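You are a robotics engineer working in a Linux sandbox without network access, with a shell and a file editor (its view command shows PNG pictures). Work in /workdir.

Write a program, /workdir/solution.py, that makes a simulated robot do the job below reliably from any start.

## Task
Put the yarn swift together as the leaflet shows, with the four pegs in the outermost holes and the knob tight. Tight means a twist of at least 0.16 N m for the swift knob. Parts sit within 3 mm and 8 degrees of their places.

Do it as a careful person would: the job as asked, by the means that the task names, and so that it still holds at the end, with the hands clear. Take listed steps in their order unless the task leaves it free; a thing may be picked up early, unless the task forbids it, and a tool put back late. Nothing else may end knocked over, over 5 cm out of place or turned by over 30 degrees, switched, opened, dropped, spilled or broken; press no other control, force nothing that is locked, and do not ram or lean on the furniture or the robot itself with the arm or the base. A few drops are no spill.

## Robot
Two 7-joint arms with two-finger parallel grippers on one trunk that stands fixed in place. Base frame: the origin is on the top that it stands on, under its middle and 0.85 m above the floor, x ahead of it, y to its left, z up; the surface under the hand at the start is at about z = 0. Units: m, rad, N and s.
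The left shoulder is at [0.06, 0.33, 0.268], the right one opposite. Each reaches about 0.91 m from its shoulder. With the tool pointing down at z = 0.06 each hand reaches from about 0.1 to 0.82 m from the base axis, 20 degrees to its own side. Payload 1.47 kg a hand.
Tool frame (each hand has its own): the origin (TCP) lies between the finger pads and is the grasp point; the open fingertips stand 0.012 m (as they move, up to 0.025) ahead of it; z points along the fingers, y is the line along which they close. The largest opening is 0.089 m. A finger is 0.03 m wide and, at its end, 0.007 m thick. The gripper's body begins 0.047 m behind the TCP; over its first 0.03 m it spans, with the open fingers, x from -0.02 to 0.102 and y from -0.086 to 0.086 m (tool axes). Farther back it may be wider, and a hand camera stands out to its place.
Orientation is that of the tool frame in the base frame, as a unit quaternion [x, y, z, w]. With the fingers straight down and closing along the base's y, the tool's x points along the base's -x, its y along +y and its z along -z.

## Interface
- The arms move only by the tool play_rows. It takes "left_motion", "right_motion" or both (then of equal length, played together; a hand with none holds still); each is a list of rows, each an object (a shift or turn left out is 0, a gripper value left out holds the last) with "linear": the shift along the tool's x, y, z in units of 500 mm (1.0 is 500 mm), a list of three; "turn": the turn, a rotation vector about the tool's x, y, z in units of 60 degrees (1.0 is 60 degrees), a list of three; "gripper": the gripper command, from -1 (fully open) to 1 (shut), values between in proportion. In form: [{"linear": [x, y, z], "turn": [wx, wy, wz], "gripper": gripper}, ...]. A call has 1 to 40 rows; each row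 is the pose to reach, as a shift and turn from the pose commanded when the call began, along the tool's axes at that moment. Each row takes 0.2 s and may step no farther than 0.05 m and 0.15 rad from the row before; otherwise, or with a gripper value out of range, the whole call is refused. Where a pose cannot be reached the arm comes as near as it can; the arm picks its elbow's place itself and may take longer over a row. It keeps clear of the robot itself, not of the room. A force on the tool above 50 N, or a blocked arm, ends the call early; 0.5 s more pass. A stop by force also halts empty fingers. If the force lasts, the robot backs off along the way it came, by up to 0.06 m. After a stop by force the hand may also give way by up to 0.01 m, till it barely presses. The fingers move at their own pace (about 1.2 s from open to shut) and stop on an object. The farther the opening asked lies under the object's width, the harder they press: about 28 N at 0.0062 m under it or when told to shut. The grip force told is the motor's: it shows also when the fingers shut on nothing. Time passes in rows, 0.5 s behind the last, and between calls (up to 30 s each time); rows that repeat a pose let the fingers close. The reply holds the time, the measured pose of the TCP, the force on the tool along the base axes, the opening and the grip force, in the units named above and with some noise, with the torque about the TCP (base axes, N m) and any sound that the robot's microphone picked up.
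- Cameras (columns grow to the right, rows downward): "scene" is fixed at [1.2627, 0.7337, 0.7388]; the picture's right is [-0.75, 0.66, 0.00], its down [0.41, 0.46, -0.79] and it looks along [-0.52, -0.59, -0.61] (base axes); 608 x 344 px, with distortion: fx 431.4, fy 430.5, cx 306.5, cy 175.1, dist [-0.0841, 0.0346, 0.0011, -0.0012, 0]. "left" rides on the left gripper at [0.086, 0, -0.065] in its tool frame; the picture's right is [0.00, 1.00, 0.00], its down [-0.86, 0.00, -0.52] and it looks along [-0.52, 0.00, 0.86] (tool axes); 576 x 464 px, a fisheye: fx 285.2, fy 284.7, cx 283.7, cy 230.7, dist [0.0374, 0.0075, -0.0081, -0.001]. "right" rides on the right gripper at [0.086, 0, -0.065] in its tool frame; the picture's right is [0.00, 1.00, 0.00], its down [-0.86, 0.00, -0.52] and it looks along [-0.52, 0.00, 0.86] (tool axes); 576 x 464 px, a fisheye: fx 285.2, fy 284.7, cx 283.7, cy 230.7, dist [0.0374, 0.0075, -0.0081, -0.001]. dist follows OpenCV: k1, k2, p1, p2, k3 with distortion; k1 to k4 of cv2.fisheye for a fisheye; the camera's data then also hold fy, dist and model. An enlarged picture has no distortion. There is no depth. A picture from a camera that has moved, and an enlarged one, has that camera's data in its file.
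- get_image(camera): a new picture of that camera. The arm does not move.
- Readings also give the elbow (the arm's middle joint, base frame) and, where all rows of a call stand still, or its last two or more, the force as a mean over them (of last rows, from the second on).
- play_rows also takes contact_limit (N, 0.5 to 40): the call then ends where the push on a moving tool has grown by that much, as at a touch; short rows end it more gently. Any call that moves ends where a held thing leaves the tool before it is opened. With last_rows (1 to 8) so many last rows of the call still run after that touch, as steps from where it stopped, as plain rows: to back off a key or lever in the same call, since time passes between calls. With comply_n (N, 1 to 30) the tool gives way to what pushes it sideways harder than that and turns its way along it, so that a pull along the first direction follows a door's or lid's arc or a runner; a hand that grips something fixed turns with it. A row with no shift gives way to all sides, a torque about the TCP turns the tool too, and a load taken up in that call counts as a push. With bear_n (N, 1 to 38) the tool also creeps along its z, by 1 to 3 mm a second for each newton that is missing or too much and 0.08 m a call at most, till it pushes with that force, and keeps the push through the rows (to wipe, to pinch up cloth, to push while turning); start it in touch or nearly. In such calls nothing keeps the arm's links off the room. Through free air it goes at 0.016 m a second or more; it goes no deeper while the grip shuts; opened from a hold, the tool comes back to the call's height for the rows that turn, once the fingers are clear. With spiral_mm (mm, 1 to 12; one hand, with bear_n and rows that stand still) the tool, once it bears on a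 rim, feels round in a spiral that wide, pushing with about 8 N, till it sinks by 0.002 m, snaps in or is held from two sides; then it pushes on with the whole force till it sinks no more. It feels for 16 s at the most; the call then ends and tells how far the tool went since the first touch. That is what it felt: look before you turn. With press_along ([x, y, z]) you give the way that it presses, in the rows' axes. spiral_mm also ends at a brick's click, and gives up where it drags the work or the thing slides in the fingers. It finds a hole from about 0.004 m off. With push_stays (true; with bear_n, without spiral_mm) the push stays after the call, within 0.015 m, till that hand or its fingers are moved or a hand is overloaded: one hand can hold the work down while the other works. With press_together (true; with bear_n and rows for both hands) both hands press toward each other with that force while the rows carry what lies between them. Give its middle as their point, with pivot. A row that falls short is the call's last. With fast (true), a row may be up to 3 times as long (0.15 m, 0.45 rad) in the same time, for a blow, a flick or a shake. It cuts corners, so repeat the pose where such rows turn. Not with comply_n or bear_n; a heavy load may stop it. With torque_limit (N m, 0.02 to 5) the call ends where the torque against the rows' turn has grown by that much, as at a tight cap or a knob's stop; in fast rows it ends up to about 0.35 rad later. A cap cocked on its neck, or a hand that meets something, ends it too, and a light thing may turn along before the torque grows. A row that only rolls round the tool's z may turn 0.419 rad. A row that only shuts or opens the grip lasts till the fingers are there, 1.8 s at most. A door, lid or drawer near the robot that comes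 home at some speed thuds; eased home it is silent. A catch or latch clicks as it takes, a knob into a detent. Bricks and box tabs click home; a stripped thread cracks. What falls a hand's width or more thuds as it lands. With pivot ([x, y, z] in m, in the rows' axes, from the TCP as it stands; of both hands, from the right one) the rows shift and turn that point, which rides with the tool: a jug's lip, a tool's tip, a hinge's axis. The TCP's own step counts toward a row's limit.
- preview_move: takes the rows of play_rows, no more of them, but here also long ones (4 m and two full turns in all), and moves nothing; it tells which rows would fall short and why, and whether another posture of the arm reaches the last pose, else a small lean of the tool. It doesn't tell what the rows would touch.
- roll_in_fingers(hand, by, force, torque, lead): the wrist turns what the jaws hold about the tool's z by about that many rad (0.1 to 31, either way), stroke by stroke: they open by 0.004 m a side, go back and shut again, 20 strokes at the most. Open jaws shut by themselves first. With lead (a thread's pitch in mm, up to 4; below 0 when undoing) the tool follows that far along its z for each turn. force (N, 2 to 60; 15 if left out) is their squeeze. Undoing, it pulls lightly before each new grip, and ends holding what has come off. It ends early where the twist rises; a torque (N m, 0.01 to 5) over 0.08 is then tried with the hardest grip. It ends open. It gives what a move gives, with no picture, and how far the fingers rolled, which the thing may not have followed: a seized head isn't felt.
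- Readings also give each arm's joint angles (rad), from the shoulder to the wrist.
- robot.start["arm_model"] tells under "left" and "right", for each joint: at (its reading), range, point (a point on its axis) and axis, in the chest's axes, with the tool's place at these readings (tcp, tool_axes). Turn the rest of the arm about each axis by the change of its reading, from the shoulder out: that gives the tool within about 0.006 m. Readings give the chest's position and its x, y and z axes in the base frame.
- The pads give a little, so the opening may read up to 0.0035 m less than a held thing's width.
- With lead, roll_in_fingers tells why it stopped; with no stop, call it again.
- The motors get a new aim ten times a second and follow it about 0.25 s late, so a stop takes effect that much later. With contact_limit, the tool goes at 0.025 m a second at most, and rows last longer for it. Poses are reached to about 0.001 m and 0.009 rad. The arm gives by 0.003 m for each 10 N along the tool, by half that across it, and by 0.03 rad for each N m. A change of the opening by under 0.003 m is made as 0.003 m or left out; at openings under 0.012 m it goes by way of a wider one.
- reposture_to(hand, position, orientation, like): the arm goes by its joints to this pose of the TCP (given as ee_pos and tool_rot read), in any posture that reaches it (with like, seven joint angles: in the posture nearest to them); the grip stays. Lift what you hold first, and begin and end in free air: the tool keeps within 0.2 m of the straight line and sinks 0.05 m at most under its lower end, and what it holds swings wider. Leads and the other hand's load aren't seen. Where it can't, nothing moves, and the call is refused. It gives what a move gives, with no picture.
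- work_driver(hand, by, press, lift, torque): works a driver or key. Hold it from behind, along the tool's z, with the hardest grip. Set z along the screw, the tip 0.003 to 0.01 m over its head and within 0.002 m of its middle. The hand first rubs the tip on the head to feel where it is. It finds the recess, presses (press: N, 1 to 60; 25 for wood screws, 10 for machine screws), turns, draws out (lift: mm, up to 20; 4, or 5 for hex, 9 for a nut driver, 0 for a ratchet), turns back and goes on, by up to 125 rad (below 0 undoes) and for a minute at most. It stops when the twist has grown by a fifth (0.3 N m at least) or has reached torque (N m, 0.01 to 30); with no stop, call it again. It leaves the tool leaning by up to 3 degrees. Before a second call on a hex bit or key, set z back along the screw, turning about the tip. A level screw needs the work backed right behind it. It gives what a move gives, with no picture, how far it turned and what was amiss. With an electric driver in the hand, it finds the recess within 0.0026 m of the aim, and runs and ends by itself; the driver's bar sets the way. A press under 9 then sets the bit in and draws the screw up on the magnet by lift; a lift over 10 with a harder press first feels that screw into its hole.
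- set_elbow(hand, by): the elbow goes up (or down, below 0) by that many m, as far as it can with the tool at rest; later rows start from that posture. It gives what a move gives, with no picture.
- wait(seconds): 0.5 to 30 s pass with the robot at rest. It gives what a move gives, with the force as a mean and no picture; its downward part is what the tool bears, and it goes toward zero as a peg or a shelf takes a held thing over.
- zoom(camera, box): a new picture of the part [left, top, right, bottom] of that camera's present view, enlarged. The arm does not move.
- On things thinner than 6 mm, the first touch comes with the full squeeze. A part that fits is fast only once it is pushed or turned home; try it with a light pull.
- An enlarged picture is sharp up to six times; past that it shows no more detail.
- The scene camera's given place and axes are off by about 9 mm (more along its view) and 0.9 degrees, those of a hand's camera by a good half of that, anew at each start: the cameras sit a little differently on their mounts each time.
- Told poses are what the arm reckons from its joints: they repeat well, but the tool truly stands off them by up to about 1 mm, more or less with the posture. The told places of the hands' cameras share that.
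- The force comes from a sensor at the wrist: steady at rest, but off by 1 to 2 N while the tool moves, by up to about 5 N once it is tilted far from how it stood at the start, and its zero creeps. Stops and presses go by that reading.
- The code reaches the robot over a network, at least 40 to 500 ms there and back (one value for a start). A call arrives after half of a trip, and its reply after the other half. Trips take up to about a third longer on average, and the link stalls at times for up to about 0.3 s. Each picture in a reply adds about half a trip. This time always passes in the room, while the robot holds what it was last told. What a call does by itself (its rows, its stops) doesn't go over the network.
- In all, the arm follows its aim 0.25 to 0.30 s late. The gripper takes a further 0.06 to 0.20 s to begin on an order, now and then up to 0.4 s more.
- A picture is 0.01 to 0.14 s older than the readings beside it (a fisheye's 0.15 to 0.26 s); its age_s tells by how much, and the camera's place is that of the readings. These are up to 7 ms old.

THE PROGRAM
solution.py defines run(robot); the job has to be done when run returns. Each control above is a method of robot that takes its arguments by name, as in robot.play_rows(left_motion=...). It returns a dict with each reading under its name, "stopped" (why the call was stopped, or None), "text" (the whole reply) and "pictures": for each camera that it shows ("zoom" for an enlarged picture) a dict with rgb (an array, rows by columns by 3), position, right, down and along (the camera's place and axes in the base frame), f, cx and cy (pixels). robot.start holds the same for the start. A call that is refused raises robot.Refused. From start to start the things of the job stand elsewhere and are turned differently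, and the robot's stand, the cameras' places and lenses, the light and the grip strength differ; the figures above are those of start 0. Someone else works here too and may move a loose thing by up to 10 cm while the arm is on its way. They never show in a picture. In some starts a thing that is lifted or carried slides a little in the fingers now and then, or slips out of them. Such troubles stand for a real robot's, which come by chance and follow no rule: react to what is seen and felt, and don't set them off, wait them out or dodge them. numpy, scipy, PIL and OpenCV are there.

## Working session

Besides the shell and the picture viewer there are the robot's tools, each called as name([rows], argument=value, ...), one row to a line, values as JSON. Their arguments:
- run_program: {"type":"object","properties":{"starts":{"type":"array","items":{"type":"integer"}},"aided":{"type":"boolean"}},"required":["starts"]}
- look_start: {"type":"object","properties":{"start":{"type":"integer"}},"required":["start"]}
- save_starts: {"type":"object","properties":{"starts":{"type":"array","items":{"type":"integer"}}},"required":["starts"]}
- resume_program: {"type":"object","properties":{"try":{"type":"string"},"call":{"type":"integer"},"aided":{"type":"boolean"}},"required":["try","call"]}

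Start 0 reads:
time: 0.0
left_ee_pos: [0.4219, 0.3267, 0.2834]
left_tool_rot: [0.0, 1.0, -0.001, 0.0]
left_contact_force: [-0.1, 0.0, -0.1]
left_moment: [0.01, -0.01, 0.0]
left_width: 0.0888
left_grip_force: 0.1
left_joint angles: [1.33, -0.855, -0.944, 2.218, -0.658, 1.527, -2.515]
left_elbow: [0.0529, 0.5349, 0.4831]
right_ee_pos: [0.5524, -0.0385, 0.286]
right_tool_rot: [0.0, 1.0, 0.0, 0.0]
right_contact_force: [0.0, 0.0, 0.0]
right_moment: [0.0, 0.0, 0.0]
right_width: 0.0888
right_grip_force: 0.0
right_joint angles: [0.049, 0.389, 0.621, 1.443, -0.227, 1.382, -2.464]
right_elbow: [0.2089, -0.292, 0.5228]
chest position: [-0.0, -0.0001, 0.2679]
chest axes: [[1.0, 0.0, 0.0], [0.0, 1.0, 0.0], [0.0, 0.0, 1.0]]
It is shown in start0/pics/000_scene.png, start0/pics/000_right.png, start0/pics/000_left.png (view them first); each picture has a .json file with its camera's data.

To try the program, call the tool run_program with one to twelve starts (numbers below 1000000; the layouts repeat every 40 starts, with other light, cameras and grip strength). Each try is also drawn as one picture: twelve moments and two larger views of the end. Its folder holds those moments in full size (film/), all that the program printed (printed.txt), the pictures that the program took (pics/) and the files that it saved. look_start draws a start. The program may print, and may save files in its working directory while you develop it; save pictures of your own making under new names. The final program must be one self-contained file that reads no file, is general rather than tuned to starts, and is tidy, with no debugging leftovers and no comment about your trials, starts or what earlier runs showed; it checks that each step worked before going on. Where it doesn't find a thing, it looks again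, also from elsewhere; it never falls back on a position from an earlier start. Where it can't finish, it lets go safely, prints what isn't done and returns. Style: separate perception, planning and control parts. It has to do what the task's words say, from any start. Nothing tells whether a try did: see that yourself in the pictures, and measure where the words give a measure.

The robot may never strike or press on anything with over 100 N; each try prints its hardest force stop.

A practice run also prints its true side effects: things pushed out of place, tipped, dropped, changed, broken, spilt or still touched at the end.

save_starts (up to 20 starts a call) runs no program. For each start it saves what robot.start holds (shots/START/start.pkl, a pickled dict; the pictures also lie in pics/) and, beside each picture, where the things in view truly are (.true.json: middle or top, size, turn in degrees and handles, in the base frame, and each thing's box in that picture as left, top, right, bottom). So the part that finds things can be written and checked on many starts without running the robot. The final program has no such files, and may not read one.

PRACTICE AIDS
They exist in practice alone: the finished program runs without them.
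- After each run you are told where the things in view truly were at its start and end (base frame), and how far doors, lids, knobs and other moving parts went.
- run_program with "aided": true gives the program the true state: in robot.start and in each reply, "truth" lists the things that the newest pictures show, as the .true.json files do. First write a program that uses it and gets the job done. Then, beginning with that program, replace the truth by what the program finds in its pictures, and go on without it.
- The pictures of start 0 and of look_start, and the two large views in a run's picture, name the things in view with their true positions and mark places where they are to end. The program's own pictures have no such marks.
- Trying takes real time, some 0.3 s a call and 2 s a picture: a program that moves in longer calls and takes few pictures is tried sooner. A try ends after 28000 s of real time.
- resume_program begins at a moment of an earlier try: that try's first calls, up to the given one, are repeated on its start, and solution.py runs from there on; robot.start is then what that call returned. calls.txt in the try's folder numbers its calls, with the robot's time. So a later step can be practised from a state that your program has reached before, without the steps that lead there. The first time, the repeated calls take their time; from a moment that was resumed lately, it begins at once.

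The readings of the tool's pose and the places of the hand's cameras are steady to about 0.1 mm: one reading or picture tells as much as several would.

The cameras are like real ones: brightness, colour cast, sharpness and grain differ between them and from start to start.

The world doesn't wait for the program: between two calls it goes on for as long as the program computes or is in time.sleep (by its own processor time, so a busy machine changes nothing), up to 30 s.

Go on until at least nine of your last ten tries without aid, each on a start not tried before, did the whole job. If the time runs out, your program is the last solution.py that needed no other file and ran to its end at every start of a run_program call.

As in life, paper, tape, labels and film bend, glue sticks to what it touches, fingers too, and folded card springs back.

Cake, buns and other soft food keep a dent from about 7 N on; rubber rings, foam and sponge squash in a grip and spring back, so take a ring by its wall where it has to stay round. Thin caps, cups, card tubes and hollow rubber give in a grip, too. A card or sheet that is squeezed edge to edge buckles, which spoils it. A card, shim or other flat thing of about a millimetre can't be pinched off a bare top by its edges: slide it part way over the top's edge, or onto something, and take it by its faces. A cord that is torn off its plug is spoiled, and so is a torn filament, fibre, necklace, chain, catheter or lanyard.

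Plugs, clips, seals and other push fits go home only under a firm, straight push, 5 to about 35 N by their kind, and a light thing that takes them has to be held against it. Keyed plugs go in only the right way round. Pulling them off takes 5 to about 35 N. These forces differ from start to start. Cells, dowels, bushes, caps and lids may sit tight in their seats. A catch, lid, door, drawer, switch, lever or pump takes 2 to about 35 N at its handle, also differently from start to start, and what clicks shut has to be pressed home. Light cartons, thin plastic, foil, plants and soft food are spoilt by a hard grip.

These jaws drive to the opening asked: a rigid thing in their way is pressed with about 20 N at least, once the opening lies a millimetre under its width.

```bash
cd /workdir; ls -laR . | head -50; cat start0/pics/*.json; nproc; free -g; python3 -V
```

```text
.:
total 16
drwxr-xr-x  4 agent agent 4096 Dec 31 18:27 .
drwxr-xr-x 22 root  root  4096 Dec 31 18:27 ..
drwxr-xr-x  2 agent agent 4096 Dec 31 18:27 pics
drwxr-xr-x  3 agent agent 4096 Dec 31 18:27 start0

./pics:
total 8
drwxr-xr-x 2 agent agent 4096 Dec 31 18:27 .
drwxr-xr-x 4 agent agent 4096 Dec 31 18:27 ..

./start0:
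total 12
drwxr-xr-x 3 agent agent 4096 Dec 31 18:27 .
drwxr-xr-x 4 agent agent 4096 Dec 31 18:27 ..
drwxr-xr-x 2 agent agent 4096 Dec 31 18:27 pics

./start0/pics:
total 1156
drwxr-xr-x 2 agent agent   4096 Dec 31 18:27 .
drwxr-xr-x 3 agent agent   4096 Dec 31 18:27 ..
-rw-r--r-- 1 agent agent    271 Jan  1  1970 000_left.json
-rw-r--r-- 1 agent agent 437669 Jan  1  1970 000_left.png
-rw-r--r-- 1 agent agent    273 Jan  1  1970 000_right.json
-rw-r--r-- 1 agent agent 346395 Jan  1  1970 000_right.png
-rw-r--r-- 1 agent agent    277 Jan  1  1970 000_scene.json
-rw-r--r-- 1 agent agent 374897 Jan  1  1970 000_scene.png
{"position": [0.3352, 0.327, 0.3476], "right": [-0.0002, 1.0, -0.0022], "down": [0.856, 0.0013, 0.5171], "along": [0.5171, -0.0018, -0.8559], "f": 285.2, "cx": 283.7, "cy": 230.7, "fy": 284.7, "dist": [0.0374, 0.0075, -0.0081, -0.001], "model": "fisheye", "age_s": 0.214}{"position": [0.4655, -0.0389, 0.3515], "right": [0.0001, 1.0, -0.0004], "down": [0.8555, 0.0001, 0.5177], "along": [0.5177, -0.0004, -0.8555], "f": 285.2, "cx": 283.7, "cy": 230.7, "fy": 284.7, "dist": [0.0374, 0.0075, -0.0081, -0.001], "model": "fisheye", "age_s": 0.194}{"position": [1.2627, 0.7337, 0.7388], "right": [-0.7507, 0.6606, 0.0], "down": [0.4052, 0.4605, -0.7898], "along": [-0.5217, -0.5929, -0.6134], "f": 431.4, "cx": 306.5, "cy": 175.1, "fy": 430.5, "dist": [-0.0841, 0.0346, 0.0011, -0.0012, 0], "model": "radial", "age_s": 0.028}2
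               total        used        free      shared  buff/cache   available
Mem:               3           0           3           0           0           3
Swap:              0           0           0
Python 3.13.15
```

View /workdir/start0/pics/000_scene.png

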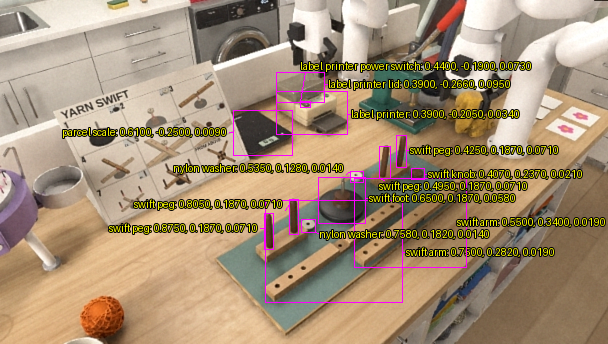

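View /workdir/start0/pics/000_right.png

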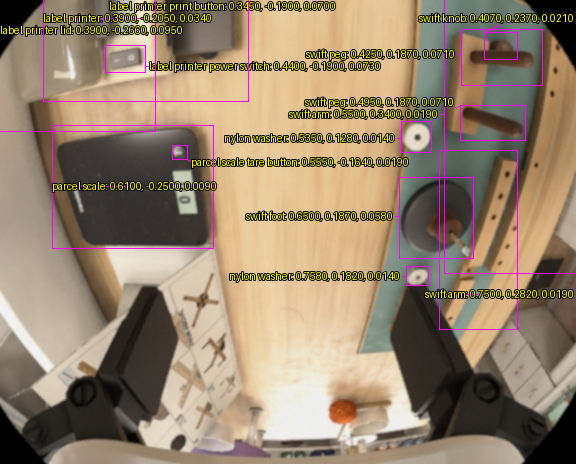

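View /workdir/start0/pics/000_left.png

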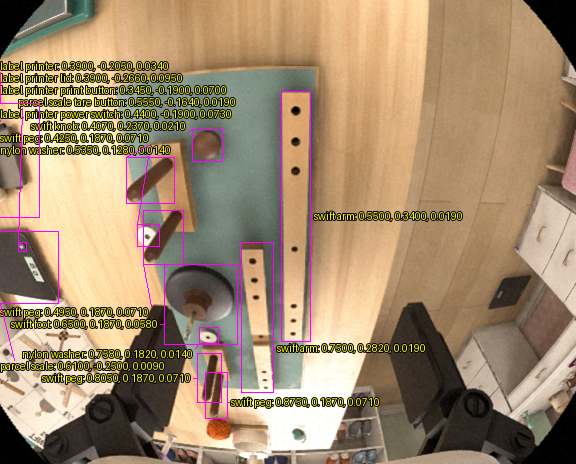

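save_starts(starts=[0,1,2,3,4,5,6,7,8,9,10,11,12,13,14,15,16,17,18,19])

```text
shots/0: start.pkl, pics/000_scene.true.json, pics/000_right.true.json, pics/000_left.true.json
shots/1: start.pkl, pics/000_scene.true.json, pics/000_right.true.json, pics/000_left.true.json
shots/2: start.pkl, pics/000_scene.true.json, pics/000_right.true.json, pics/000_left.true.json
shots/3: start.pkl, pics/000_scene.true.json, pics/000_right.true.json, pics/000_left.true.json
shots/4: start.pkl, pics/000_scene.true.json, pics/000_right.true.json, pics/000_left.true.json
shots/5: start.pkl, pics/000_scene.true.json, pics/000_right.true.json, pics/000_left.true.json
shots/6: start.pkl, pics/000_scene.true.json, pics/000_right.true.json, pics/000_left.true.json
shots/7: start.pkl, pics/000_scene.true.json, pics/000_right.true.json, pics/000_left.true.json
shots/8: start.pkl, pics/000_scene.true.json, pics/000_right.true.json, pics/000_left.true.json
shots/9: start.pkl, pics/000_scene.true.json, pics/000_right.true.json, pics/000_left.true.json
shots/10: start.pkl, pics/000_scene.true.json, pics/000_right.true.json, pics/000_left.true.json
shots/11: start.pkl, pics/000_scene.true.json, pics/000_right.true.json, pics/000_left.true.json
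shots/12: start.pkl, pics/000_scene.true.json, pics/000_right.true.json, pics/000_left.true.json
shots/13: start.pkl, pics/000_scene.true.json, pics/000_right.true.json, pics/000_left.true.json
shots/14: start.pkl, pics/000_scene.true.json, pics/000_right.true.json, pics/000_left.true.json
shots/15: start.pkl, pics/000_scene.true.json, pics/000_right.true.json, pics/000_left.true.json
shots/16: start.pkl, pics/000_scene.true.json, pics/000_right.true.json, pics/000_left.true.json
shots/17: start.pkl, pics/000_scene.true.json, pics/000_right.true.json, pics/000_left.true.json
shots/18: start.pkl, pics/000_scene.true.json, pics/000_right.true.json, pics/000_left.true.json
shots/19: start.pkl, pics/000_scene.true.json, pics/000_right.true.json, pics/000_left.true.json
```

```bash
cd /workdir; ls -R shots | head -40; ls pics | head; cat shots/0/*/*scene*.true.json shots/0/*scene*.true.json 2>/dev/null
```

```text
shots:
0
1
10
11
12
13
14
15
16
17
18
19
2
3
4
5
6
7
8
9

shots/0:
pics
start.pkl

shots/0/pics:
000_left.json
000_left.png
000_left.true.json
000_right.json
000_right.png
000_right.true.json
000_scene.json
000_scene.png
000_scene.true.json

shots/1:
pics
start.pkl
{"time_s": 0.0, "things": [{"name": "swift arm", "centre": [0.75, 0.282, 0.019], "size": [0.4, 0.03, 0.02], "yaw": 180.0, "tilt": 0, "foot_top_z": [0.009, 0.029], "box": [265, 200, 402, 302]}, {"name": "swift arm", "centre": [0.55, 0.34, 0.019], "size": [0.4, 0.03, 0.02], "yaw": -180.0, "tilt": 180, "foot_top_z": [0.009, 0.029], "box": [354, 178, 466, 267]}, {"name": "nylon washer", "centre": [0.758, 0.182, 0.014], "size": [0.034, 0.034, 0.01], "yaw": 127.0, "tilt": 0, "foot_top_z": [0.009, 0.019], "box": [301, 219, 315, 232]}, {"name": "nylon washer", "centre": [0.535, 0.128, 0.014], "size": [0.034, 0.034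, 0.01], "yaw": 162.0, "tilt": 0, "foot_top_z": [0.009, 0.019], "box": [350, 171, 363, 182]}, {"name": "swift peg", "centre": [0.875, 0.187, 0.071], "size": [0.017, 0.017, 0.113], "yaw": 180.0, "tilt": 0, "foot_top_z": [0.014, 0.127], "box": [264, 213, 273, 249]}, {"name": "swift peg", "centre": [0.805, 0.187, 0.071], "size": [0.017, 0.017, 0.113], "yaw": 180.0, "tilt": 0, "foot_top_z": [0.014, 0.127], "box": [289, 199, 298, 234]}, {"name": "swift peg", "centre": [0.495, 0.187, 0.071], "size": [0.017, 0.017, 0.113], "yaw": 180.0, "tilt": 0, "foot_top_z": [0.014, 0.127], "box": [379, 146, 390, 178]}, {"name": "swift peg", "centre": [0.425, 0.187, 0.071], "size": [0.017, 0.017, 0.113], "yaw": 180.0, "tilt": 0, "foot_top_z": [0.014, 0.127], "box": [396, 135, 406, 167]}, {"name": "swift knob", "centre": [0.407, 0.237, 0.021], "size": [0.034, 0.034, 0.023], "yaw": 35.0, "tilt": 0, "foot_top_z": [0.009, 0.032], "box": [411, 168, 424, 179]}, {"name": "label printer power switch", "centre": [0.44, -0.19, 0.073], "handles": [[0.44, -0.179, 0.075]], "moves": "turns", "axis": [1.0, 0.0, 0.0], "pivot": [0.44, -0.19, 0.072], "now": -7.0, "shut_open": [-7.0, 7.0], "box": [300, 101, 310, 107]}, {"name": "parcel scale tare button", "centre": [0.555, -0.164, 0.019], "handles": [[0.555, -0.164, 0.021]], "moves": "slides", "axis": [0.0, 0.0, -1.0], "now": -0.0, "shut_open": [0.0, 0.002]}, {"name": "label printer print button", "centre": [0.345, -0.19, 0.07], "handles": [[0.345, -0.19, 0.073]], "moves": "slides", "axis": [0.0, 0.0, -1.0], "now": -0.0, "shut_open": [0.0, 0.002]}, {"name": "label printer lid", "centre": [0.39, -0.266, 0.095], "handles": [[0.39, -0.209, 0.076]], "moves": "turns", "axis": [1.0, 0.0, 0.0], "pivot": [0.39, -0.322, 0.069], "now": -0.0, "shut_open": [0.0, 100.0], "box":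 [276, 72, 324, 102]}, {"name": "parcel scale", "centre": [0.61, -0.25, 0.009], "size": [0.17, 0.22, 0.018], "yaw": 180.0, "tilt": 0, "foot_top_z": [0.0, 0.018], "box": [233, 110, 292, 155]}, {"name": "label printer", "centre": [0.39, -0.205, 0.034], "size": [0.14, 0.23, 0.068], "yaw": -180.0, "tilt": 0, "foot_top_z": [0.0, 0.068], "box": [276, 91, 347, 134]}, {"name": "swift foot", "centre": [0.65, 0.187, 0.058], "size": [0.116, 0.116, 0.098], "yaw": -180.0, "tilt": 0, "foot_top_z": [0.009, 0.107], "box": [318, 177, 365, 223]}]}
```

save_starts(starts=[20,21,22,23,24,25,26,27,28,29,30,31,32,33,34,35,36,37,38,39])

```text
shots/20: start.pkl, pics/000_scene.true.json, pics/000_right.true.json, pics/000_left.true.json
shots/21: start.pkl, pics/000_scene.true.json, pics/000_right.true.json, pics/000_left.true.json
shots/22: start.pkl, pics/000_scene.true.json, pics/000_right.true.json, pics/000_left.true.json
shots/23: start.pkl, pics/000_scene.true.json, pics/000_right.true.json, pics/000_left.true.json
shots/24: start.pkl, pics/000_scene.true.json, pics/000_right.true.json, pics/000_left.true.json
shots/25: start.pkl, pics/000_scene.true.json, pics/000_right.true.json, pics/000_left.true.json
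shots/26: start.pkl, pics/000_scene.true.json, pics/000_right.true.json, pics/000_left.true.json
shots/27: start.pkl, pics/000_scene.true.json, pics/000_right.true.json, pics/000_left.true.json
shots/28: start.pkl, pics/000_scene.true.json, pics/000_right.true.json, pics/000_left.true.json
shots/29: start.pkl, pics/000_scene.true.json, pics/000_right.true.json, pics/000_left.true.json
shots/30: start.pkl, pics/000_scene.true.json, pics/000_right.true.json, pics/000_left.true.json
shots/31: start.pkl, pics/000_scene.true.json, pics/000_right.true.json, pics/000_left.true.json
shots/32: start.pkl, pics/000_scene.true.json, pics/000_right.true.json, pics/000_left.true.json
shots/33: start.pkl, pics/000_scene.true.json, pics/000_right.true.json, pics/000_left.true.json
shots/34: start.pkl, pics/000_scene.true.json, pics/000_right.true.json, pics/000_left.true.json
shots/35: start.pkl, pics/000_scene.true.json, pics/000_right.true.json, pics/000_left.true.json
shots/36: start.pkl, pics/000_scene.true.json, pics/000_right.true.json, pics/000_left.true.json
shots/37: start.pkl, pics/000_scene.true.json, pics/000_right.true.json, pics/000_left.true.json
shots/38: start.pkl, pics/000_scene.true.json, pics/000_right.true.json, pics/000_left.true.json
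shots/39: start.pkl, pics/000_scene.true.json, pics/000_right.true.json, pics/000_left.true.json
```

```bash
cd /workdir; cat > dump.py <<'E'
import json,pickle,sys
for s in range(20):
    d={}
    for c in ['scene','left','right']:
        t=json.load(open(f'shots/{s}/pics/000_{c}.true.json'))
        for x in t['things']:
            d[(x['name'],tuple(x['centre']))]=x
    st=pickle.load(open(f'shots/{s}/start.pkl','rb'))
    print('--',s,st['left_ee_pos'],st['right_ee_pos'],st['pictures']['scene']['position'])
    for (n,c),x in sorted(d.items()):
        if 'swift' in n or 'washer' in n: print('   ',n,c,x['size'],x['yaw'],x['tilt'],x['foot_top_z'])
    print('   others',sorted(set(n for n,c in d if not('swift' in n or 'washer' in n))))
print(st.keys()); print(st['text']); print(st['arm_model'])
E
python3 dump.py
```

```text
-- 0 [0.4219, 0.3267, 0.2834] [0.5524, -0.0385, 0.286] [1.2627 0.7337 0.7388]
    nylon washer (0.535, 0.128, 0.014) [0.034, 0.034, 0.01] 162.0 0 [0.009, 0.019]
    nylon washer (0.758, 0.182, 0.014) [0.034, 0.034, 0.01] 127.0 0 [0.009, 0.019]
    swift arm (0.55, 0.34, 0.019) [0.4, 0.03, 0.02] -180.0 180 [0.009, 0.029]
    swift arm (0.75, 0.282, 0.019) [0.4, 0.03, 0.02] 180.0 0 [0.009, 0.029]
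    swift foot (0.65, 0.187, 0.058) [0.116, 0.116, 0.098] -180.0 0 [0.009, 0.107]
    swift knob (0.407, 0.237, 0.021) [0.034, 0.034, 0.023] 35.0 0 [0.009, 0.032]
    swift peg (0.425, 0.187, 0.071) [0.017, 0.017, 0.113] 180.0 0 [0.014, 0.127]
    swift peg (0.495, 0.187, 0.071) [0.017, 0.017, 0.113] 180.0 0 [0.014, 0.127]
    swift peg (0.805, 0.187, 0.071) [0.017, 0.017, 0.113] 180.0 0 [0.014, 0.127]
    swift peg (0.875, 0.187, 0.071) [0.017, 0.017, 0.113] 180.0 0 [0.014, 0.127]
   others ['label printer', 'label printer lid', 'label printer power switch', 'label printer print button', 'parcel scale', 'parcel scale tare button']
-- 1 [0.354, 0.3524, 0.3337] [0.4622, -0.0245, 0.3426] [1.3572 0.2586 0.8756]
    nylon washer (0.42, 0.134, 0.014) [0.034, 0.034, 0.01] -111.0 0 [0.009, 0.019]
    nylon washer (0.745, 0.157, 0.014) [0.034, 0.034, 0.01] 180.0 0 [0.009, 0.019]
    swift arm (0.55, 0.34, 0.019) [0.4, 0.03, 0.02] -180.0 180 [0.009, 0.029]
    swift arm (0.75, 0.282, 0.019) [0.4, 0.03, 0.02] 180.0 0 [0.009, 0.029]
    swift knob (0.36, 0.134, 0.021) [0.034, 0.034, 0.023] 130.0 0 [0.009, 0.032]
    swift peg (0.425, 0.187, 0.071) [0.017, 0.017, 0.113] 180.0 0 [0.014, 0.127]
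    swift peg (0.495, 0.187, 0.071) [0.017, 0.017, 0.113] 180.0 0 [0.014, 0.127]
    swift peg (0.805, 0.187, 0.071) [0.017, 0.017, 0.113] 180.0 0 [0.014, 0.127]
    swift peg (0.875, 0.187, 0.071) [0.017, 0.017, 0.113] 180.0 0 [0.014, 0.127]
   others ['eyelet press lever', 'eyelet press ram', 'label printer', 'label printer lid', 'label printer power switch', 'label printer print button', 'parcel scale tare button']
-- 2 [0.3499, 0.3035, 0.332] [0.3854, -0.0665, 0.3581] [1.1467 0.5507 0.9515]
    nylon washer (0.395, 0.114, 0.013) [0.034, 0.034, 0.01] -2.0 32 [0.0, 0.027]
    nylon washer (0.745, 0.157, 0.014) [0.034, 0.034, 0.01] 180.0 0 [0.009, 0.019]
    swift arm (0.55, 0.34, 0.019) [0.4, 0.03, 0.02] -180.0 180 [0.009, 0.029]
    swift arm (0.75, 0.282, 0.019) [0.4, 0.03, 0.02] 180.0 0 [0.009, 0.029]
    swift knob (0.542, 0.227, 0.021) [0.034, 0.034, 0.023] -116.0 0 [0.009, 0.032]
    swift peg (0.425, 0.187, 0.071) [0.017, 0.017, 0.113] 180.0 0 [0.014, 0.127]
    swift peg (0.495, 0.187, 0.071) [0.017, 0.017, 0.113] 180.0 0 [0.014, 0.127]
    swift peg (0.805, 0.187, 0.071) [0.017, 0.017, 0.113] 180.0 0 [0.014, 0.127]
    swift peg (0.875, 0.187, 0.071) [0.017, 0.017, 0.113] 180.0 0 [0.014, 0.127]
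   others ['eyelet press lever', 'eyelet press ram', 'label printer', 'label printer lid', 'label printer power switch', 'label printer print button', 'parcel scale tare button']
-- 3 [0.462, -0.0196, 0.338] [0.4144, -0.4888, 0.2865] [ 0.3766 -1.0646  1.1432]
    nylon washer (0.267, -0.147, 0.014) [0.034, 0.034, 0.01] -28.0 0 [0.009, 0.019]
    nylon washer (0.581, -0.388, 0.013) [0.034, 0.034, 0.01] 35.0 29 [-0.001, 0.027]
    swift arm (0.19, -0.235, 0.019) [0.4, 0.03, 0.02] -45.0 0 [0.009, 0.029]
    swift arm (0.29, -0.417, 0.019) [0.4, 0.03, 0.02] -45.0 180 [0.009, 0.029]
    swift foot (0.327, -0.238, 0.058) [0.116, 0.116, 0.098] -45.0 0 [0.009, 0.107]
    swift kit board (0.288, -0.277, 0.016) [0.66, 0.25, 0.031] -45.0 0 [0.0, 0.031]
    swift knob (0.47, -0.286, 0.021) [0.034, 0.034, 0.023] -83.0 0 [0.009, 0.032]
    swift peg (0.168, -0.079, 0.071) [0.017, 0.017, 0.113] -45.0 0 [0.014, 0.127]
    swift peg (0.218, -0.129, 0.071) [0.017, 0.017, 0.113] -45.0 0 [0.014, 0.127]
    swift peg (0.437, -0.348, 0.071) [0.017, 0.017, 0.113] -45.0 0 [0.014, 0.127]
    swift peg (0.486, -0.397, 0.071) [0.017, 0.017, 0.113] -45.0 0 [0.014, 0.127]
    yarn swift leaflet (0.453, 0.269, 0.133) [0.42, 0.193, 0.265] -46.0 0 [0.0, 0.265]
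   others ['eyelet press lever', 'label printer power switch', 'parcel scale', 'parcel scale tare button']
-- 4 [0.4626, -0.0156, 0.3065] [0.3537, -0.4021, 0.328] [ 0.698  -1.4584  1.2593]
    nylon washer (0.177, -0.423, 0.005) [0.034, 0.034, 0.01] -126.0 0 [0.0, 0.01]
    nylon washer (0.281, -0.15, 0.014) [0.034, 0.034, 0.01] -45.0 0 [0.009, 0.019]
    swift arm (0.19, -0.235, 0.019) [0.4, 0.03, 0.02] -45.0 0 [0.009, 0.029]
    swift arm (0.29, -0.417, 0.019) [0.4, 0.03, 0.02] -45.0 180 [0.009, 0.029]
    swift foot (0.327, -0.238, 0.058) [0.116, 0.116, 0.098] -45.0 0 [0.009, 0.107]
    swift kit board (0.288, -0.277, 0.016) [0.66, 0.25, 0.031] -45.0 0 [0.0, 0.031]
    swift knob (0.381, -0.329, 0.021) [0.034, 0.034, 0.023] -56.0 0 [0.009, 0.032]
    swift peg (0.168, -0.079, 0.071) [0.017, 0.017, 0.113] -45.0 0 [0.014, 0.127]
    swift peg (0.218, -0.129, 0.071) [0.017, 0.017, 0.113] -45.0 0 [0.014, 0.127]
    swift peg (0.437, -0.348, 0.071) [0.017, 0.017, 0.113] -45.0 0 [0.014, 0.127]
    swift peg (0.486, -0.397, 0.071) [0.017, 0.017, 0.113] -45.0 0 [0.014, 0.127]
    yarn swift leaflet (0.45, 0.253, 0.133) [0.42, 0.193, 0.265] -45.0 0 [0.0, 0.265]
   others ['eyelet press lever', 'label printer power switch', 'parcel scale', 'parcel scale tare button']
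-- 5 [0.4055, 0.4, 0.32] [0.4624, -0.0103, 0.343] [1.1923 0.5168 0.9482]
    nylon washer (0.604, 0.427, 0.005) [0.034, 0.034, 0.01] -72.0 0 [0.0, 0.01]
    nylon washer (0.745, 0.157, 0.014) [0.034, 0.034, 0.01] 180.0 0 [0.009, 0.019]
    swift arm (0.55, 0.34, 0.019) [0.4, 0.03, 0.02] -180.0 180 [0.009, 0.029]
    swift arm (0.75, 0.282, 0.019) [0.4, 0.03, 0.02] -180.0 0 [0.009, 0.029]
    swift knob (0.43, 0.145, 0.021) [0.034, 0.034, 0.023] 174.0 0 [0.009, 0.032]
    swift peg (0.425, 0.187, 0.071) [0.017, 0.017, 0.113] 180.0 0 [0.014, 0.127]
    swift peg (0.495, 0.187, 0.071) [0.017, 0.017, 0.113] 180.0 0 [0.014, 0.127]
    swift peg (0.805, 0.187, 0.071) [0.017, 0.017, 0.113] 180.0 0 [0.014, 0.127]
    swift peg (0.875, 0.187, 0.071) [0.017, 0.017, 0.113] 180.0 0 [0.014, 0.127]
   others ['eyelet press lever', 'eyelet press ram', 'label printer', 'label printer lid', 'label printer power switch', 'label printer print button', 'parcel scale tare button']
-- 6 [0.3887, -0.0482, 0.2799] [0.375, -0.5082, 0.3009] [ 0.2849 -1.4296  0.6308]
    nylon washer (0.281, -0.15, 0.014) [0.034, 0.034, 0.01] -45.0 0 [0.009, 0.019]
    nylon washer (0.461, -0.286, 0.014) [0.034, 0.034, 0.01] 121.0 0 [0.009, 0.019]
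    swift arm (0.19, -0.235, 0.019) [0.4, 0.03, 0.02] -45.0 0 [0.009, 0.029]
    swift arm (0.29, -0.417, 0.019) [0.4, 0.03, 0.02] -45.0 180 [0.009, 0.029]
    swift foot (0.327, -0.238, 0.058) [0.116, 0.116, 0.098] -45.0 0 [0.009, 0.107]
    swift kit board (0.288, -0.277, 0.016) [0.66, 0.25, 0.031] -45.0 0 [0.0, 0.031]
    swift knob (0.419, -0.462, 0.021) [0.034, 0.034, 0.023] 102.0 0 [0.009, 0.032]
    swift peg (0.168, -0.079, 0.071) [0.017, 0.017, 0.113] -45.0 0 [0.014, 0.127]
    swift peg (0.218, -0.129, 0.071) [0.017, 0.017, 0.113] -45.0 0 [0.014, 0.127]
    swift peg (0.437, -0.348, 0.071) [0.017, 0.017, 0.113] -45.0 0 [0.014, 0.127]
    swift peg (0.486, -0.397, 0.071) [0.017, 0.017, 0.113] -45.0 0 [0.014, 0.127]
    yarn swift leaflet (0.442, 0.256, 0.133) [0.42, 0.193, 0.265] -47.0 0 [0.0, 0.265]
   others ['eyelet press lever', 'label printer power switch', 'parcel scale', 'parcel scale tare button']
-- 7 [0.4503, 0.3293, 0.2931] [0.5474, -0.0303, 0.2776] [1.4404 0.3065 0.7712]
    nylon washer (0.567, 0.43, 0.005) [0.034, 0.034, 0.01] -106.0 0 [0.0, 0.01]
    nylon washer (0.745, 0.157, 0.014) [0.034, 0.034, 0.01] 180.0 0 [0.009, 0.019]
    swift arm (0.55, 0.34, 0.019) [0.4, 0.03, 0.02] -180.0 180 [0.009, 0.029]
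    swift arm (0.75, 0.282, 0.019) [0.4, 0.03, 0.02] -180.0 0 [0.009, 0.029]
    swift foot (0.65, 0.187, 0.058) [0.116, 0.116, 0.098] -180.0 0 [0.009, 0.107]
    swift knob (0.485, 0.25, 0.021) [0.034, 0.034, 0.023] -73.0 0 [0.009, 0.032]
    swift peg (0.425, 0.187, 0.071) [0.017, 0.017, 0.113] 180.0 0 [0.014, 0.127]
    swift peg (0.495, 0.187, 0.071) [0.017, 0.017, 0.113] 180.0 0 [0.014, 0.127]
    swift peg (0.805, 0.187, 0.071) [0.017, 0.017, 0.113] 180.0 0 [0.014, 0.127]
    swift peg (0.875, 0.187, 0.071) [0.017, 0.017, 0.113] 180.0 0 [0.014, 0.127]
   others ['label printer', 'label printer lid', 'label printer power switch', 'label printer print button', 'parcel scale', 'parcel scale tare button']
-- 8 [0.4402, 0.3244, 0.2707] [0.4535, -0.0964, 0.2744] [1.7413 0.5517 0.8929]
    nylon washer (0.512, 0.13, 0.014) [0.034, 0.034, 0.01] -146.0 0 [0.009, 0.019]
    nylon washer (0.741, 0.213, 0.014) [0.034, 0.034, 0.01] 76.0 0 [0.009, 0.019]
    swift arm (0.55, 0.34, 0.019) [0.4, 0.03, 0.02] 180.0 180 [0.009, 0.029]
    swift arm (0.75, 0.282, 0.019) [0.4, 0.03, 0.02] 180.0 0 [0.009, 0.029]
    swift knob (0.417, 0.107, 0.016) [0.034, 0.034, 0.023] 40.0 38 [-0.008, 0.039]
    swift peg (0.425, 0.187, 0.071) [0.017, 0.017, 0.113] 180.0 0 [0.014, 0.127]
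    swift peg (0.495, 0.187, 0.071) [0.017, 0.017, 0.113] 180.0 0 [0.014, 0.127]
    swift peg (0.805, 0.187, 0.071) [0.017, 0.017, 0.113] 180.0 0 [0.014, 0.127]
    swift peg (0.875, 0.187, 0.071) [0.017, 0.017, 0.113] 180.0 0 [0.014, 0.127]
   others ['eyelet press lever', 'label printer', 'label printer lid', 'label printer power switch', 'label printer print button', 'parcel scale', 'parcel scale tare button']
-- 9 [0.453, 0.4181, 0.2919] [0.4619, -0.0371, 0.3458] [1.1864 0.7093 0.8264]
    nylon washer (0.477, 0.428, 0.005) [0.034, 0.034, 0.01] 132.0 0 [0.0, 0.01]
    nylon washer (0.751, 0.229, 0.014) [0.034, 0.034, 0.01] -150.0 0 [0.009, 0.019]
    swift arm (0.55, 0.34, 0.019) [0.4, 0.03, 0.02] -180.0 180 [0.009, 0.029]
    swift arm (0.75, 0.282, 0.019) [0.4, 0.03, 0.02] 180.0 0 [0.009, 0.029]
    swift knob (0.336, 0.178, 0.021) [0.034, 0.034, 0.023] 23.0 0 [0.009, 0.032]
    swift peg (0.425, 0.187, 0.071) [0.017, 0.017, 0.113] 180.0 0 [0.014, 0.127]
    swift peg (0.495, 0.187, 0.071) [0.017, 0.017, 0.113] 180.0 0 [0.014, 0.127]
    swift peg (0.805, 0.187, 0.071) [0.017, 0.017, 0.113] 180.0 0 [0.014, 0.127]
    swift peg (0.875, 0.187, 0.071) [0.017, 0.017, 0.113] 180.0 0 [0.014, 0.127]
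   others ['eyelet press lever', 'eyelet press ram', 'label printer', 'label printer lid', 'label printer power switch', 'label printer print button', 'parcel scale tare button']
-- 10 [0.4964, 0.3715, 0.2959] [0.4594, -0.054, 0.3411] [1.373  0.2908 0.882 ]
    nylon washer (0.52, 0.124, 0.014) [0.034, 0.034, 0.01] -84.0 0 [0.009, 0.019]
    nylon washer (0.745, 0.157, 0.014) [0.034, 0.034, 0.01] 180.0 0 [0.009, 0.019]
    swift arm (0.55, 0.34, 0.019) [0.4, 0.03, 0.02] -180.0 180 [0.009, 0.029]
    swift arm (0.75, 0.282, 0.019) [0.4, 0.03, 0.02] 180.0 0 [0.009, 0.029]
    swift kit board (0.65, 0.242, 0.016) [0.66, 0.25, 0.031] -180.0 0 [0.0, 0.031]
    swift knob (0.33, 0.197, 0.021) [0.034, 0.034, 0.023] 124.0 0 [0.009, 0.032]
    swift peg (0.425, 0.187, 0.071) [0.017, 0.017, 0.113] 180.0 0 [0.014, 0.127]
    swift peg (0.495, 0.187, 0.071) [0.017, 0.017, 0.113] 180.0 0 [0.014, 0.127]
    swift peg (0.805, 0.187, 0.071) [0.017, 0.017, 0.113] 180.0 0 [0.014, 0.127]
    swift peg (0.875, 0.187, 0.071) [0.017, 0.017, 0.113] 180.0 0 [0.014, 0.127]
   others ['eyelet press lever', 'label printer', 'label printer lid', 'label printer power switch', 'label printer print button', 'parcel scale tare button']
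-- 11 [0.4155, 0.3348, 0.2932] [0.4628, -0.0116, 0.266] [1.2564 0.6803 0.791 ]
    nylon washer (0.543, 0.415, 0.005) [0.034, 0.034, 0.01] 168.0 0 [0.0, 0.01]
    nylon washer (0.748, 0.223, 0.014) [0.034, 0.034, 0.01] -145.0 0 [0.009, 0.019]
    swift arm (0.55, 0.34, 0.019) [0.4, 0.03, 0.02] -180.0 180 [0.009, 0.029]
    swift arm (0.75, 0.282, 0.019) [0.4, 0.03, 0.02] -180.0 0 [0.009, 0.029]
    swift knob (0.497, 0.237, 0.021) [0.034, 0.034, 0.023] 114.0 0 [0.009, 0.032]
    swift peg (0.425, 0.187, 0.071) [0.017, 0.017, 0.113] 180.0 0 [0.014, 0.127]
    swift peg (0.495, 0.187, 0.071) [0.017, 0.017, 0.113] 180.0 0 [0.014, 0.127]
    swift peg (0.805, 0.187, 0.071) [0.017, 0.017, 0.113] 180.0 0 [0.014, 0.127]
    swift peg (0.875, 0.187, 0.071) [0.017, 0.017, 0.113] 180.0 0 [0.014, 0.127]
   others ['eyelet press lever', 'eyelet press ram', 'label printer', 'label printer lid', 'label printer power switch', 'label printer print button', 'parcel scale tare button']
-- 12 [0.4556, -0.0819, 0.2731] [0.3469, -0.4886, 0.3625] [ 0.5567 -1.6675  1.0221]
    nylon washer (0.214, -0.187, 0.014) [0.034, 0.034, 0.01] -125.0 0 [0.009, 0.019]
    nylon washer (0.486, -0.481, 0.014) [0.034, 0.034, 0.01] 33.0 0 [0.009, 0.019]
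    swift arm (0.19, -0.235, 0.019) [0.4, 0.03, 0.02] -45.0 0 [0.009, 0.029]
    swift arm (0.29, -0.417, 0.019) [0.4, 0.03, 0.02] -45.0 180 [0.009, 0.029]
    swift foot (0.327, -0.238, 0.058) [0.116, 0.116, 0.098] -45.0 0 [0.009, 0.107]
    swift kit board (0.288, -0.277, 0.016) [0.66, 0.25, 0.031] -45.0 0 [0.0, 0.031]
    swift knob (0.29, -0.535, 0.012) [0.034, 0.034, 0.023] -151.0 0 [0.0, 0.023]
    swift peg (0.168, -0.079, 0.071) [0.017, 0.017, 0.113] -45.0 0 [0.014, 0.127]
    swift peg (0.218, -0.129, 0.071) [0.017, 0.017, 0.113] -45.0 0 [0.014, 0.127]
    swift peg (0.437, -0.348, 0.071) [0.017, 0.017, 0.113] -45.0 0 [0.014, 0.127]
    swift peg (0.486, -0.397, 0.071) [0.017, 0.017, 0.113] -45.0 0 [0.014, 0.127]
    yarn swift leaflet (0.443, 0.27, 0.133) [0.42, 0.193, 0.265] -45.0 0 [0.0, 0.265]
   others ['label printer lid', 'label printer power switch', 'parcel scale', 'parcel scale tare button']
-- 13 [0.4556, -0.0798, 0.2965] [0.0682, -0.7303, 0.3149] [ 0.5538 -1.0854  0.6959]
    nylon washer (0.271, -0.512, 0.005) [0.034, 0.034, 0.01] -121.0 0 [0.0, 0.01]
    nylon washer (0.281, -0.15, 0.014) [0.034, 0.034, 0.01] -45.0 0 [0.009, 0.019]
    swift arm (0.19, -0.235, 0.019) [0.4, 0.03, 0.02] -45.0 0 [0.009, 0.029]
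    swift arm (0.29, -0.417, 0.019) [0.4, 0.03, 0.02] -45.0 180 [0.009, 0.029]
    swift foot (0.327, -0.238, 0.058) [0.116, 0.116, 0.098] -45.0 0 [0.009, 0.107]
    swift kit board (0.288, -0.277, 0.016) [0.66, 0.25, 0.031] -45.0 0 [0.0, 0.031]
    swift knob (0.201, -0.468, 0.012) [0.034, 0.034, 0.023] -137.0 0 [0.0, 0.023]
    swift peg (0.168, -0.079, 0.071) [0.017, 0.017, 0.113] -45.0 0 [0.014, 0.127]
    swift peg (0.218, -0.129, 0.071) [0.017, 0.017, 0.113] -45.0 0 [0.014, 0.127]
    swift peg (0.437, -0.348, 0.071) [0.017, 0.017, 0.113] -45.0 0 [0.014, 0.127]
    swift peg (0.486, -0.397, 0.071) [0.017, 0.017, 0.113] -45.0 0 [0.014, 0.127]
    yarn swift leaflet (0.451, 0.262, 0.133) [0.42, 0.193, 0.265] -46.0 0 [0.0, 0.265]
   others ['label printer lid', 'label printer power switch', 'parcel scale', 'parcel scale tare button']
-- 14 [0.4347, 0.3271, 0.2974] [0.3866, -0.0645, 0.2941] [1.1888 0.5902 0.9083]
    nylon washer (0.59, 0.437, 0.005) [0.034, 0.034, 0.01] 83.0 0 [0.0, 0.01]
    nylon washer (0.756, 0.18, 0.014) [0.034, 0.034, 0.01] -7.0 0 [0.009, 0.019]
    swift arm (0.55, 0.34, 0.019) [0.4, 0.03, 0.02] -180.0 180 [0.009, 0.029]
    swift arm (0.75, 0.282, 0.019) [0.4, 0.03, 0.02] 180.0 0 [0.009, 0.029]
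    swift knob (0.333, 0.22, 0.021) [0.034, 0.034, 0.023] -53.0 0 [0.009, 0.032]
    swift peg (0.425, 0.187, 0.071) [0.017, 0.017, 0.113] 180.0 0 [0.014, 0.127]
    swift peg (0.495, 0.187, 0.071) [0.017, 0.017, 0.113] 180.0 0 [0.014, 0.127]
    swift peg (0.805, 0.187, 0.071) [0.017, 0.017, 0.113] 180.0 0 [0.014, 0.127]
    swift peg (0.875, 0.187, 0.071) [0.017, 0.017, 0.113] 180.0 0 [0.014, 0.127]
   others ['eyelet press lever', 'eyelet press ram', 'label printer', 'label printer lid', 'label printer power switch', 'label printer print button', 'parcel scale tare button']
-- 15 [0.3818, 0.4168, 0.3211] [0.5021, -0.0165, 0.3067] [1.56   0.594  1.0888]
    nylon washer (0.543, 0.12, 0.014) [0.034, 0.034, 0.01] 88.0 0 [0.009, 0.019]
    nylon washer (0.746, 0.214, 0.014) [0.034, 0.034, 0.01] 26.0 0 [0.009, 0.019]
    swift arm (0.55, 0.34, 0.019) [0.4, 0.03, 0.02] -180.0 180 [0.009, 0.029]
    swift arm (0.75, 0.282, 0.019) [0.4, 0.03, 0.02] -180.0 0 [0.009, 0.029]
    swift foot (0.65, 0.187, 0.058) [0.116, 0.116, 0.098] -180.0 0 [0.009, 0.107]
    swift knob (0.623, 0.426, 0.012) [0.034, 0.034, 0.023] -152.0 0 [0.0, 0.023]
    swift peg (0.425, 0.187, 0.071) [0.017, 0.017, 0.113] 180.0 0 [0.014, 0.127]
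    swift peg (0.495, 0.187, 0.071) [0.017, 0.017, 0.113] 180.0 0 [0.014, 0.127]
    swift peg (0.805, 0.187, 0.071) [0.017, 0.017, 0.113] 180.0 0 [0.014, 0.127]
    swift peg (0.875, 0.187, 0.071) [0.017, 0.017, 0.113] 180.0 0 [0.014, 0.127]
   others ['eyelet press lever', 'label printer', 'label printer lid', 'label printer power switch', 'label printer print button', 'parcel scale tare button']
-- 16 [0.3812, 0.3084, 0.3006] [0.4621, -0.0165, 0.3417] [1.8618 0.7445 1.3143]
    nylon washer (0.405, 0.112, 0.012) [0.034, 0.034, 0.01] 159.0 26 [-0.002, 0.027]
    nylon washer (0.748, 0.227, 0.014) [0.034, 0.034, 0.01] 70.0 0 [0.009, 0.019]
    swift arm (0.55, 0.34, 0.019) [0.4, 0.03, 0.02] -180.0 180 [0.009, 0.029]
    swift arm (0.75, 0.282, 0.019) [0.4, 0.03, 0.02] 180.0 0 [0.009, 0.029]
    swift knob (0.492, 0.291, 0.021) [0.034, 0.034, 0.023] -78.0 0 [0.009, 0.032]
    swift peg (0.425, 0.187, 0.071) [0.017, 0.017, 0.113] 180.0 0 [0.014, 0.127]
    swift peg (0.495, 0.187, 0.071) [0.017, 0.017, 0.113] 180.0 0 [0.014, 0.127]
    swift peg (0.805, 0.187, 0.071) [0.017, 0.017, 0.113] 180.0 0 [0.014, 0.127]
    swift peg (0.875, 0.187, 0.071) [0.017, 0.017, 0.113] 180.0 0 [0.014, 0.127]
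   others ['eyelet press lever', 'eyelet press ram', 'label printer', 'label printer lid', 'label printer power switch', 'label printer print button', 'parcel scale tare button']
-- 17 [0.3651, 0.2841, 0.3596] [0.5078, -0.0673, 0.3479] [1.2812 0.7622 0.6849]
    nylon washer (0.622, 0.418, 0.005) [0.034, 0.034, 0.01] 138.0 0 [0.0, 0.01]
    nylon washer (0.745, 0.157, 0.014) [0.034, 0.034, 0.01] 180.0 0 [0.009, 0.019]
    swift arm (0.55, 0.34, 0.019) [0.4, 0.03, 0.02] -180.0 180 [0.009, 0.029]
    swift arm (0.75, 0.282, 0.019) [0.4, 0.03, 0.02] 180.0 0 [0.009, 0.029]
    swift knob (0.361, 0.142, 0.021) [0.034, 0.034, 0.023] 73.0 0 [0.009, 0.032]
    swift peg (0.425, 0.187, 0.071) [0.017, 0.017, 0.113] 180.0 0 [0.014, 0.127]
    swift peg (0.495, 0.187, 0.071) [0.017, 0.017, 0.113] 180.0 0 [0.014, 0.127]
    swift peg (0.805, 0.187, 0.071) [0.017, 0.017, 0.113] 180.0 0 [0.014, 0.127]
    swift peg (0.875, 0.187, 0.071) [0.017, 0.017, 0.113] 180.0 0 [0.014, 0.127]
   others ['eyelet press lever', 'label printer', 'label printer lid', 'label printer power switch', 'label printer print button', 'parcel scale', 'parcel scale tare button']
-- 18 [0.3608, 0.2896, 0.3467] [0.4626, -0.0148, 0.29] [1.5191 0.5679 1.1403]
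    nylon washer (0.383, 0.124, 0.014) [0.034, 0.034, 0.01] 177.0 0 [0.009, 0.019]
    nylon washer (0.748, 0.201, 0.014) [0.034, 0.034, 0.01] 177.0 0 [0.009, 0.019]
    swift arm (0.55, 0.34, 0.019) [0.4, 0.03, 0.02] -180.0 180 [0.009, 0.029]
    swift arm (0.75, 0.282, 0.019) [0.4, 0.03, 0.02] 180.0 0 [0.009, 0.029]
    swift knob (0.426, 0.246, 0.021) [0.034, 0.034, 0.023] 6.0 0 [0.009, 0.032]
    swift peg (0.425, 0.187, 0.071) [0.017, 0.017, 0.113] 180.0 0 [0.014, 0.127]
    swift peg (0.495, 0.187, 0.071) [0.017, 0.017, 0.113] 180.0 0 [0.014, 0.127]
    swift peg (0.805, 0.187, 0.071) [0.017, 0.017, 0.113] 180.0 0 [0.014, 0.127]
    swift peg (0.875, 0.187, 0.071) [0.017, 0.017, 0.113] 180.0 0 [0.014, 0.127]
   others ['eyelet press lever', 'eyelet press ram', 'label printer', 'label printer lid', 'label printer power switch', 'label printer print button', 'parcel scale tare button']
-- 19 [0.4045, 0.3143, 0.2691] [0.4622, -0.0169, 0.328] [1.4264 0.3192 0.7966]
    nylon washer (0.379, 0.218, 0.014) [0.034, 0.034, 0.01] -110.0 0 [0.009, 0.019]
    nylon washer (0.759, 0.229, 0.014) [0.034, 0.034, 0.01] 151.0 0 [0.009, 0.019]
    swift arm (0.55, 0.34, 0.019) [0.4, 0.03, 0.02] -180.0 180 [0.009, 0.029]
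    swift arm (0.75, 0.282, 0.019) [0.4, 0.03, 0.02] -180.0 0 [0.009, 0.029]
    swift kit board (0.65, 0.242, 0.016) [0.66, 0.25, 0.031] -180.0 0 [0.0, 0.031]
    swift knob (0.442, 0.418, 0.012) [0.034, 0.034, 0.023] -161.0 0 [0.0, 0.023]
    swift peg (0.425, 0.187, 0.071) [0.017, 0.017, 0.113] 180.0 0 [0.014, 0.127]
    swift peg (0.495, 0.187, 0.071) [0.017, 0.017, 0.113] 180.0 0 [0.014, 0.127]
    swift peg (0.805, 0.187, 0.071) [0.017, 0.017, 0.113] 180.0 0 [0.014, 0.127]
    swift peg (0.875, 0.187, 0.071) [0.017, 0.017, 0.113] 180.0 0 [0.014, 0.127]
   others ['eyelet press lever', 'eyelet press ram', 'label printer lid', 'label printer power switch', 'label printer print button', 'parcel scale tare button']
dict_keys(['stopped', 'text', 'time', 'left_ee_pos', 'left_tool_rot', 'left_contact_force', 'left_moment', 'left_width', 'left_grip_force', 'left_joint angles', 'left_elbow', 'right_ee_pos', 'right_tool_rot', 'right_contact_force', 'right_moment', 'right_width', 'right_grip_force', 'right_joint angles', 'right_elbow', 'chest position', 'chest axes', 'pictures', 'arm_model'])
time: 0.0
left_ee_pos: [0.4045, 0.3143, 0.2691]
left_tool_rot: [0.001, 1.0, 0.001, 0.0]
left_contact_force: [0.0, 0.0, 0.0]
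left_moment: [0.0, 0.01, 0.0]
left_width: 0.0889
left_grip_force: 0.1
left_joint angles: [1.072, -0.703, -0.798, 2.327, -0.494, 1.377, -2.63]
left_elbow: [0.0159, 0.49, 0.515]
right_ee_pos: [0.4622, -0.0169, 0.328]
right_tool_rot: [0.0, 1.0, 0.0, 0.0]
right_contact_force: [0.1, -0.1, -0.2]
right_moment: [0.01, 0.01, 0.0]
right_width: 0.0889
right_grip_force: 0.0
right_joint angles: [0.442, 0.11, 0.236, 1.627, -0.026, 1.408, -2.461]
right_elbow: [0.1299, -0.2841, 0.554]
chest position: [0.0001, -0.0, 0.2678]
chest axes: [[1.0, 0.0, 0.0], [0.0, 1.0, 0.0], [0.0, 0.0, 1.0]]
{'left': {'at': [1.07216, -0.70389, -0.79779, 2.32583, -0.4941, 1.37672, -2.63073], 'range': [[-3.05433, 3.05433], [-2.02458, 2.05949], [-3.05433, 3.05433], [-0.05236, 3.15905], [-3.05433, 3.05433], [-1.65806, 3.10669], [-3.05433, 3.05433]], 'point': [[0.06, 0.33, 0.0], [0.06, 0.33, 0.0], [-0.0307, 0.4965, 0.2234], [0.0157, 0.4899, 0.2471], [0.3381, 0.3508, 0.2479], [0.3381, 0.3508, 0.2479], [0.4044, 0.3137, 0.1509]], 'axis': [[0.0, 0.0, -1.0], [0.8782, 0.4783, 0.0], [0.3095, -0.5683, -0.7624], [0.3522, 0.8132, -0.4633], [-0.8554, 0.4806, 0.1934], [0.4902, 0.8716, 0.0023], [-0.0006, -0.0023, 1.0]], 'slides': [False, False, False, False, False, False, False], 'tcp': [0.4045, 0.3141, 0.0011], 'tool_axes': [[-1.0, 0.0014, -0.0006], [0.0014, 1.0, 0.0023], [0.0006, 0.0023, -1.0]]}, 'right': {'at': [0.44157, 0.10926, 0.23597, 1.62647, -0.02601, 1.40848, -2.46179], 'range': [[-3.05433, 3.05433], [-2.02458, 2.05949], [-3.05433, 3.05433], [-0.05236, 3.15905], [-3.05433, 3.05433], [-1.65806, 3.10669], [-3.05433, 3.05433]], 'point': [[0.06, -0.33, 0.0], [0.06, -0.33, 0.0], [0.0889, -0.3163, 0.2913], [0.1295, -0.2836, 0.2857], [0.4032, -0.0646, 0.3069], [0.4032, -0.0646, 0.3069], [0.4624, -0.0168, 0.21]], 'axis': [[0.0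, 0.0, 1.0], [-0.4274, 0.904, 0.0], [0.0986, 0.0466, 0.994], [-0.6257, 0.7797, 0.0255], [0.7671, 0.6209, -0.1613], [-0.6291, 0.7773, -0.0002], [0.0003, 0.0, -1.0]], 'slides': [False, False, False, False, False, False, False], 'tcp': [0.4624, -0.0168, 0.0602], 'tool_axes': [[-1.0, -0.0006, -0.0003], [-0.0006, 1.0, 0.0], [0.0003, 0.0, -1.0]]}}
```

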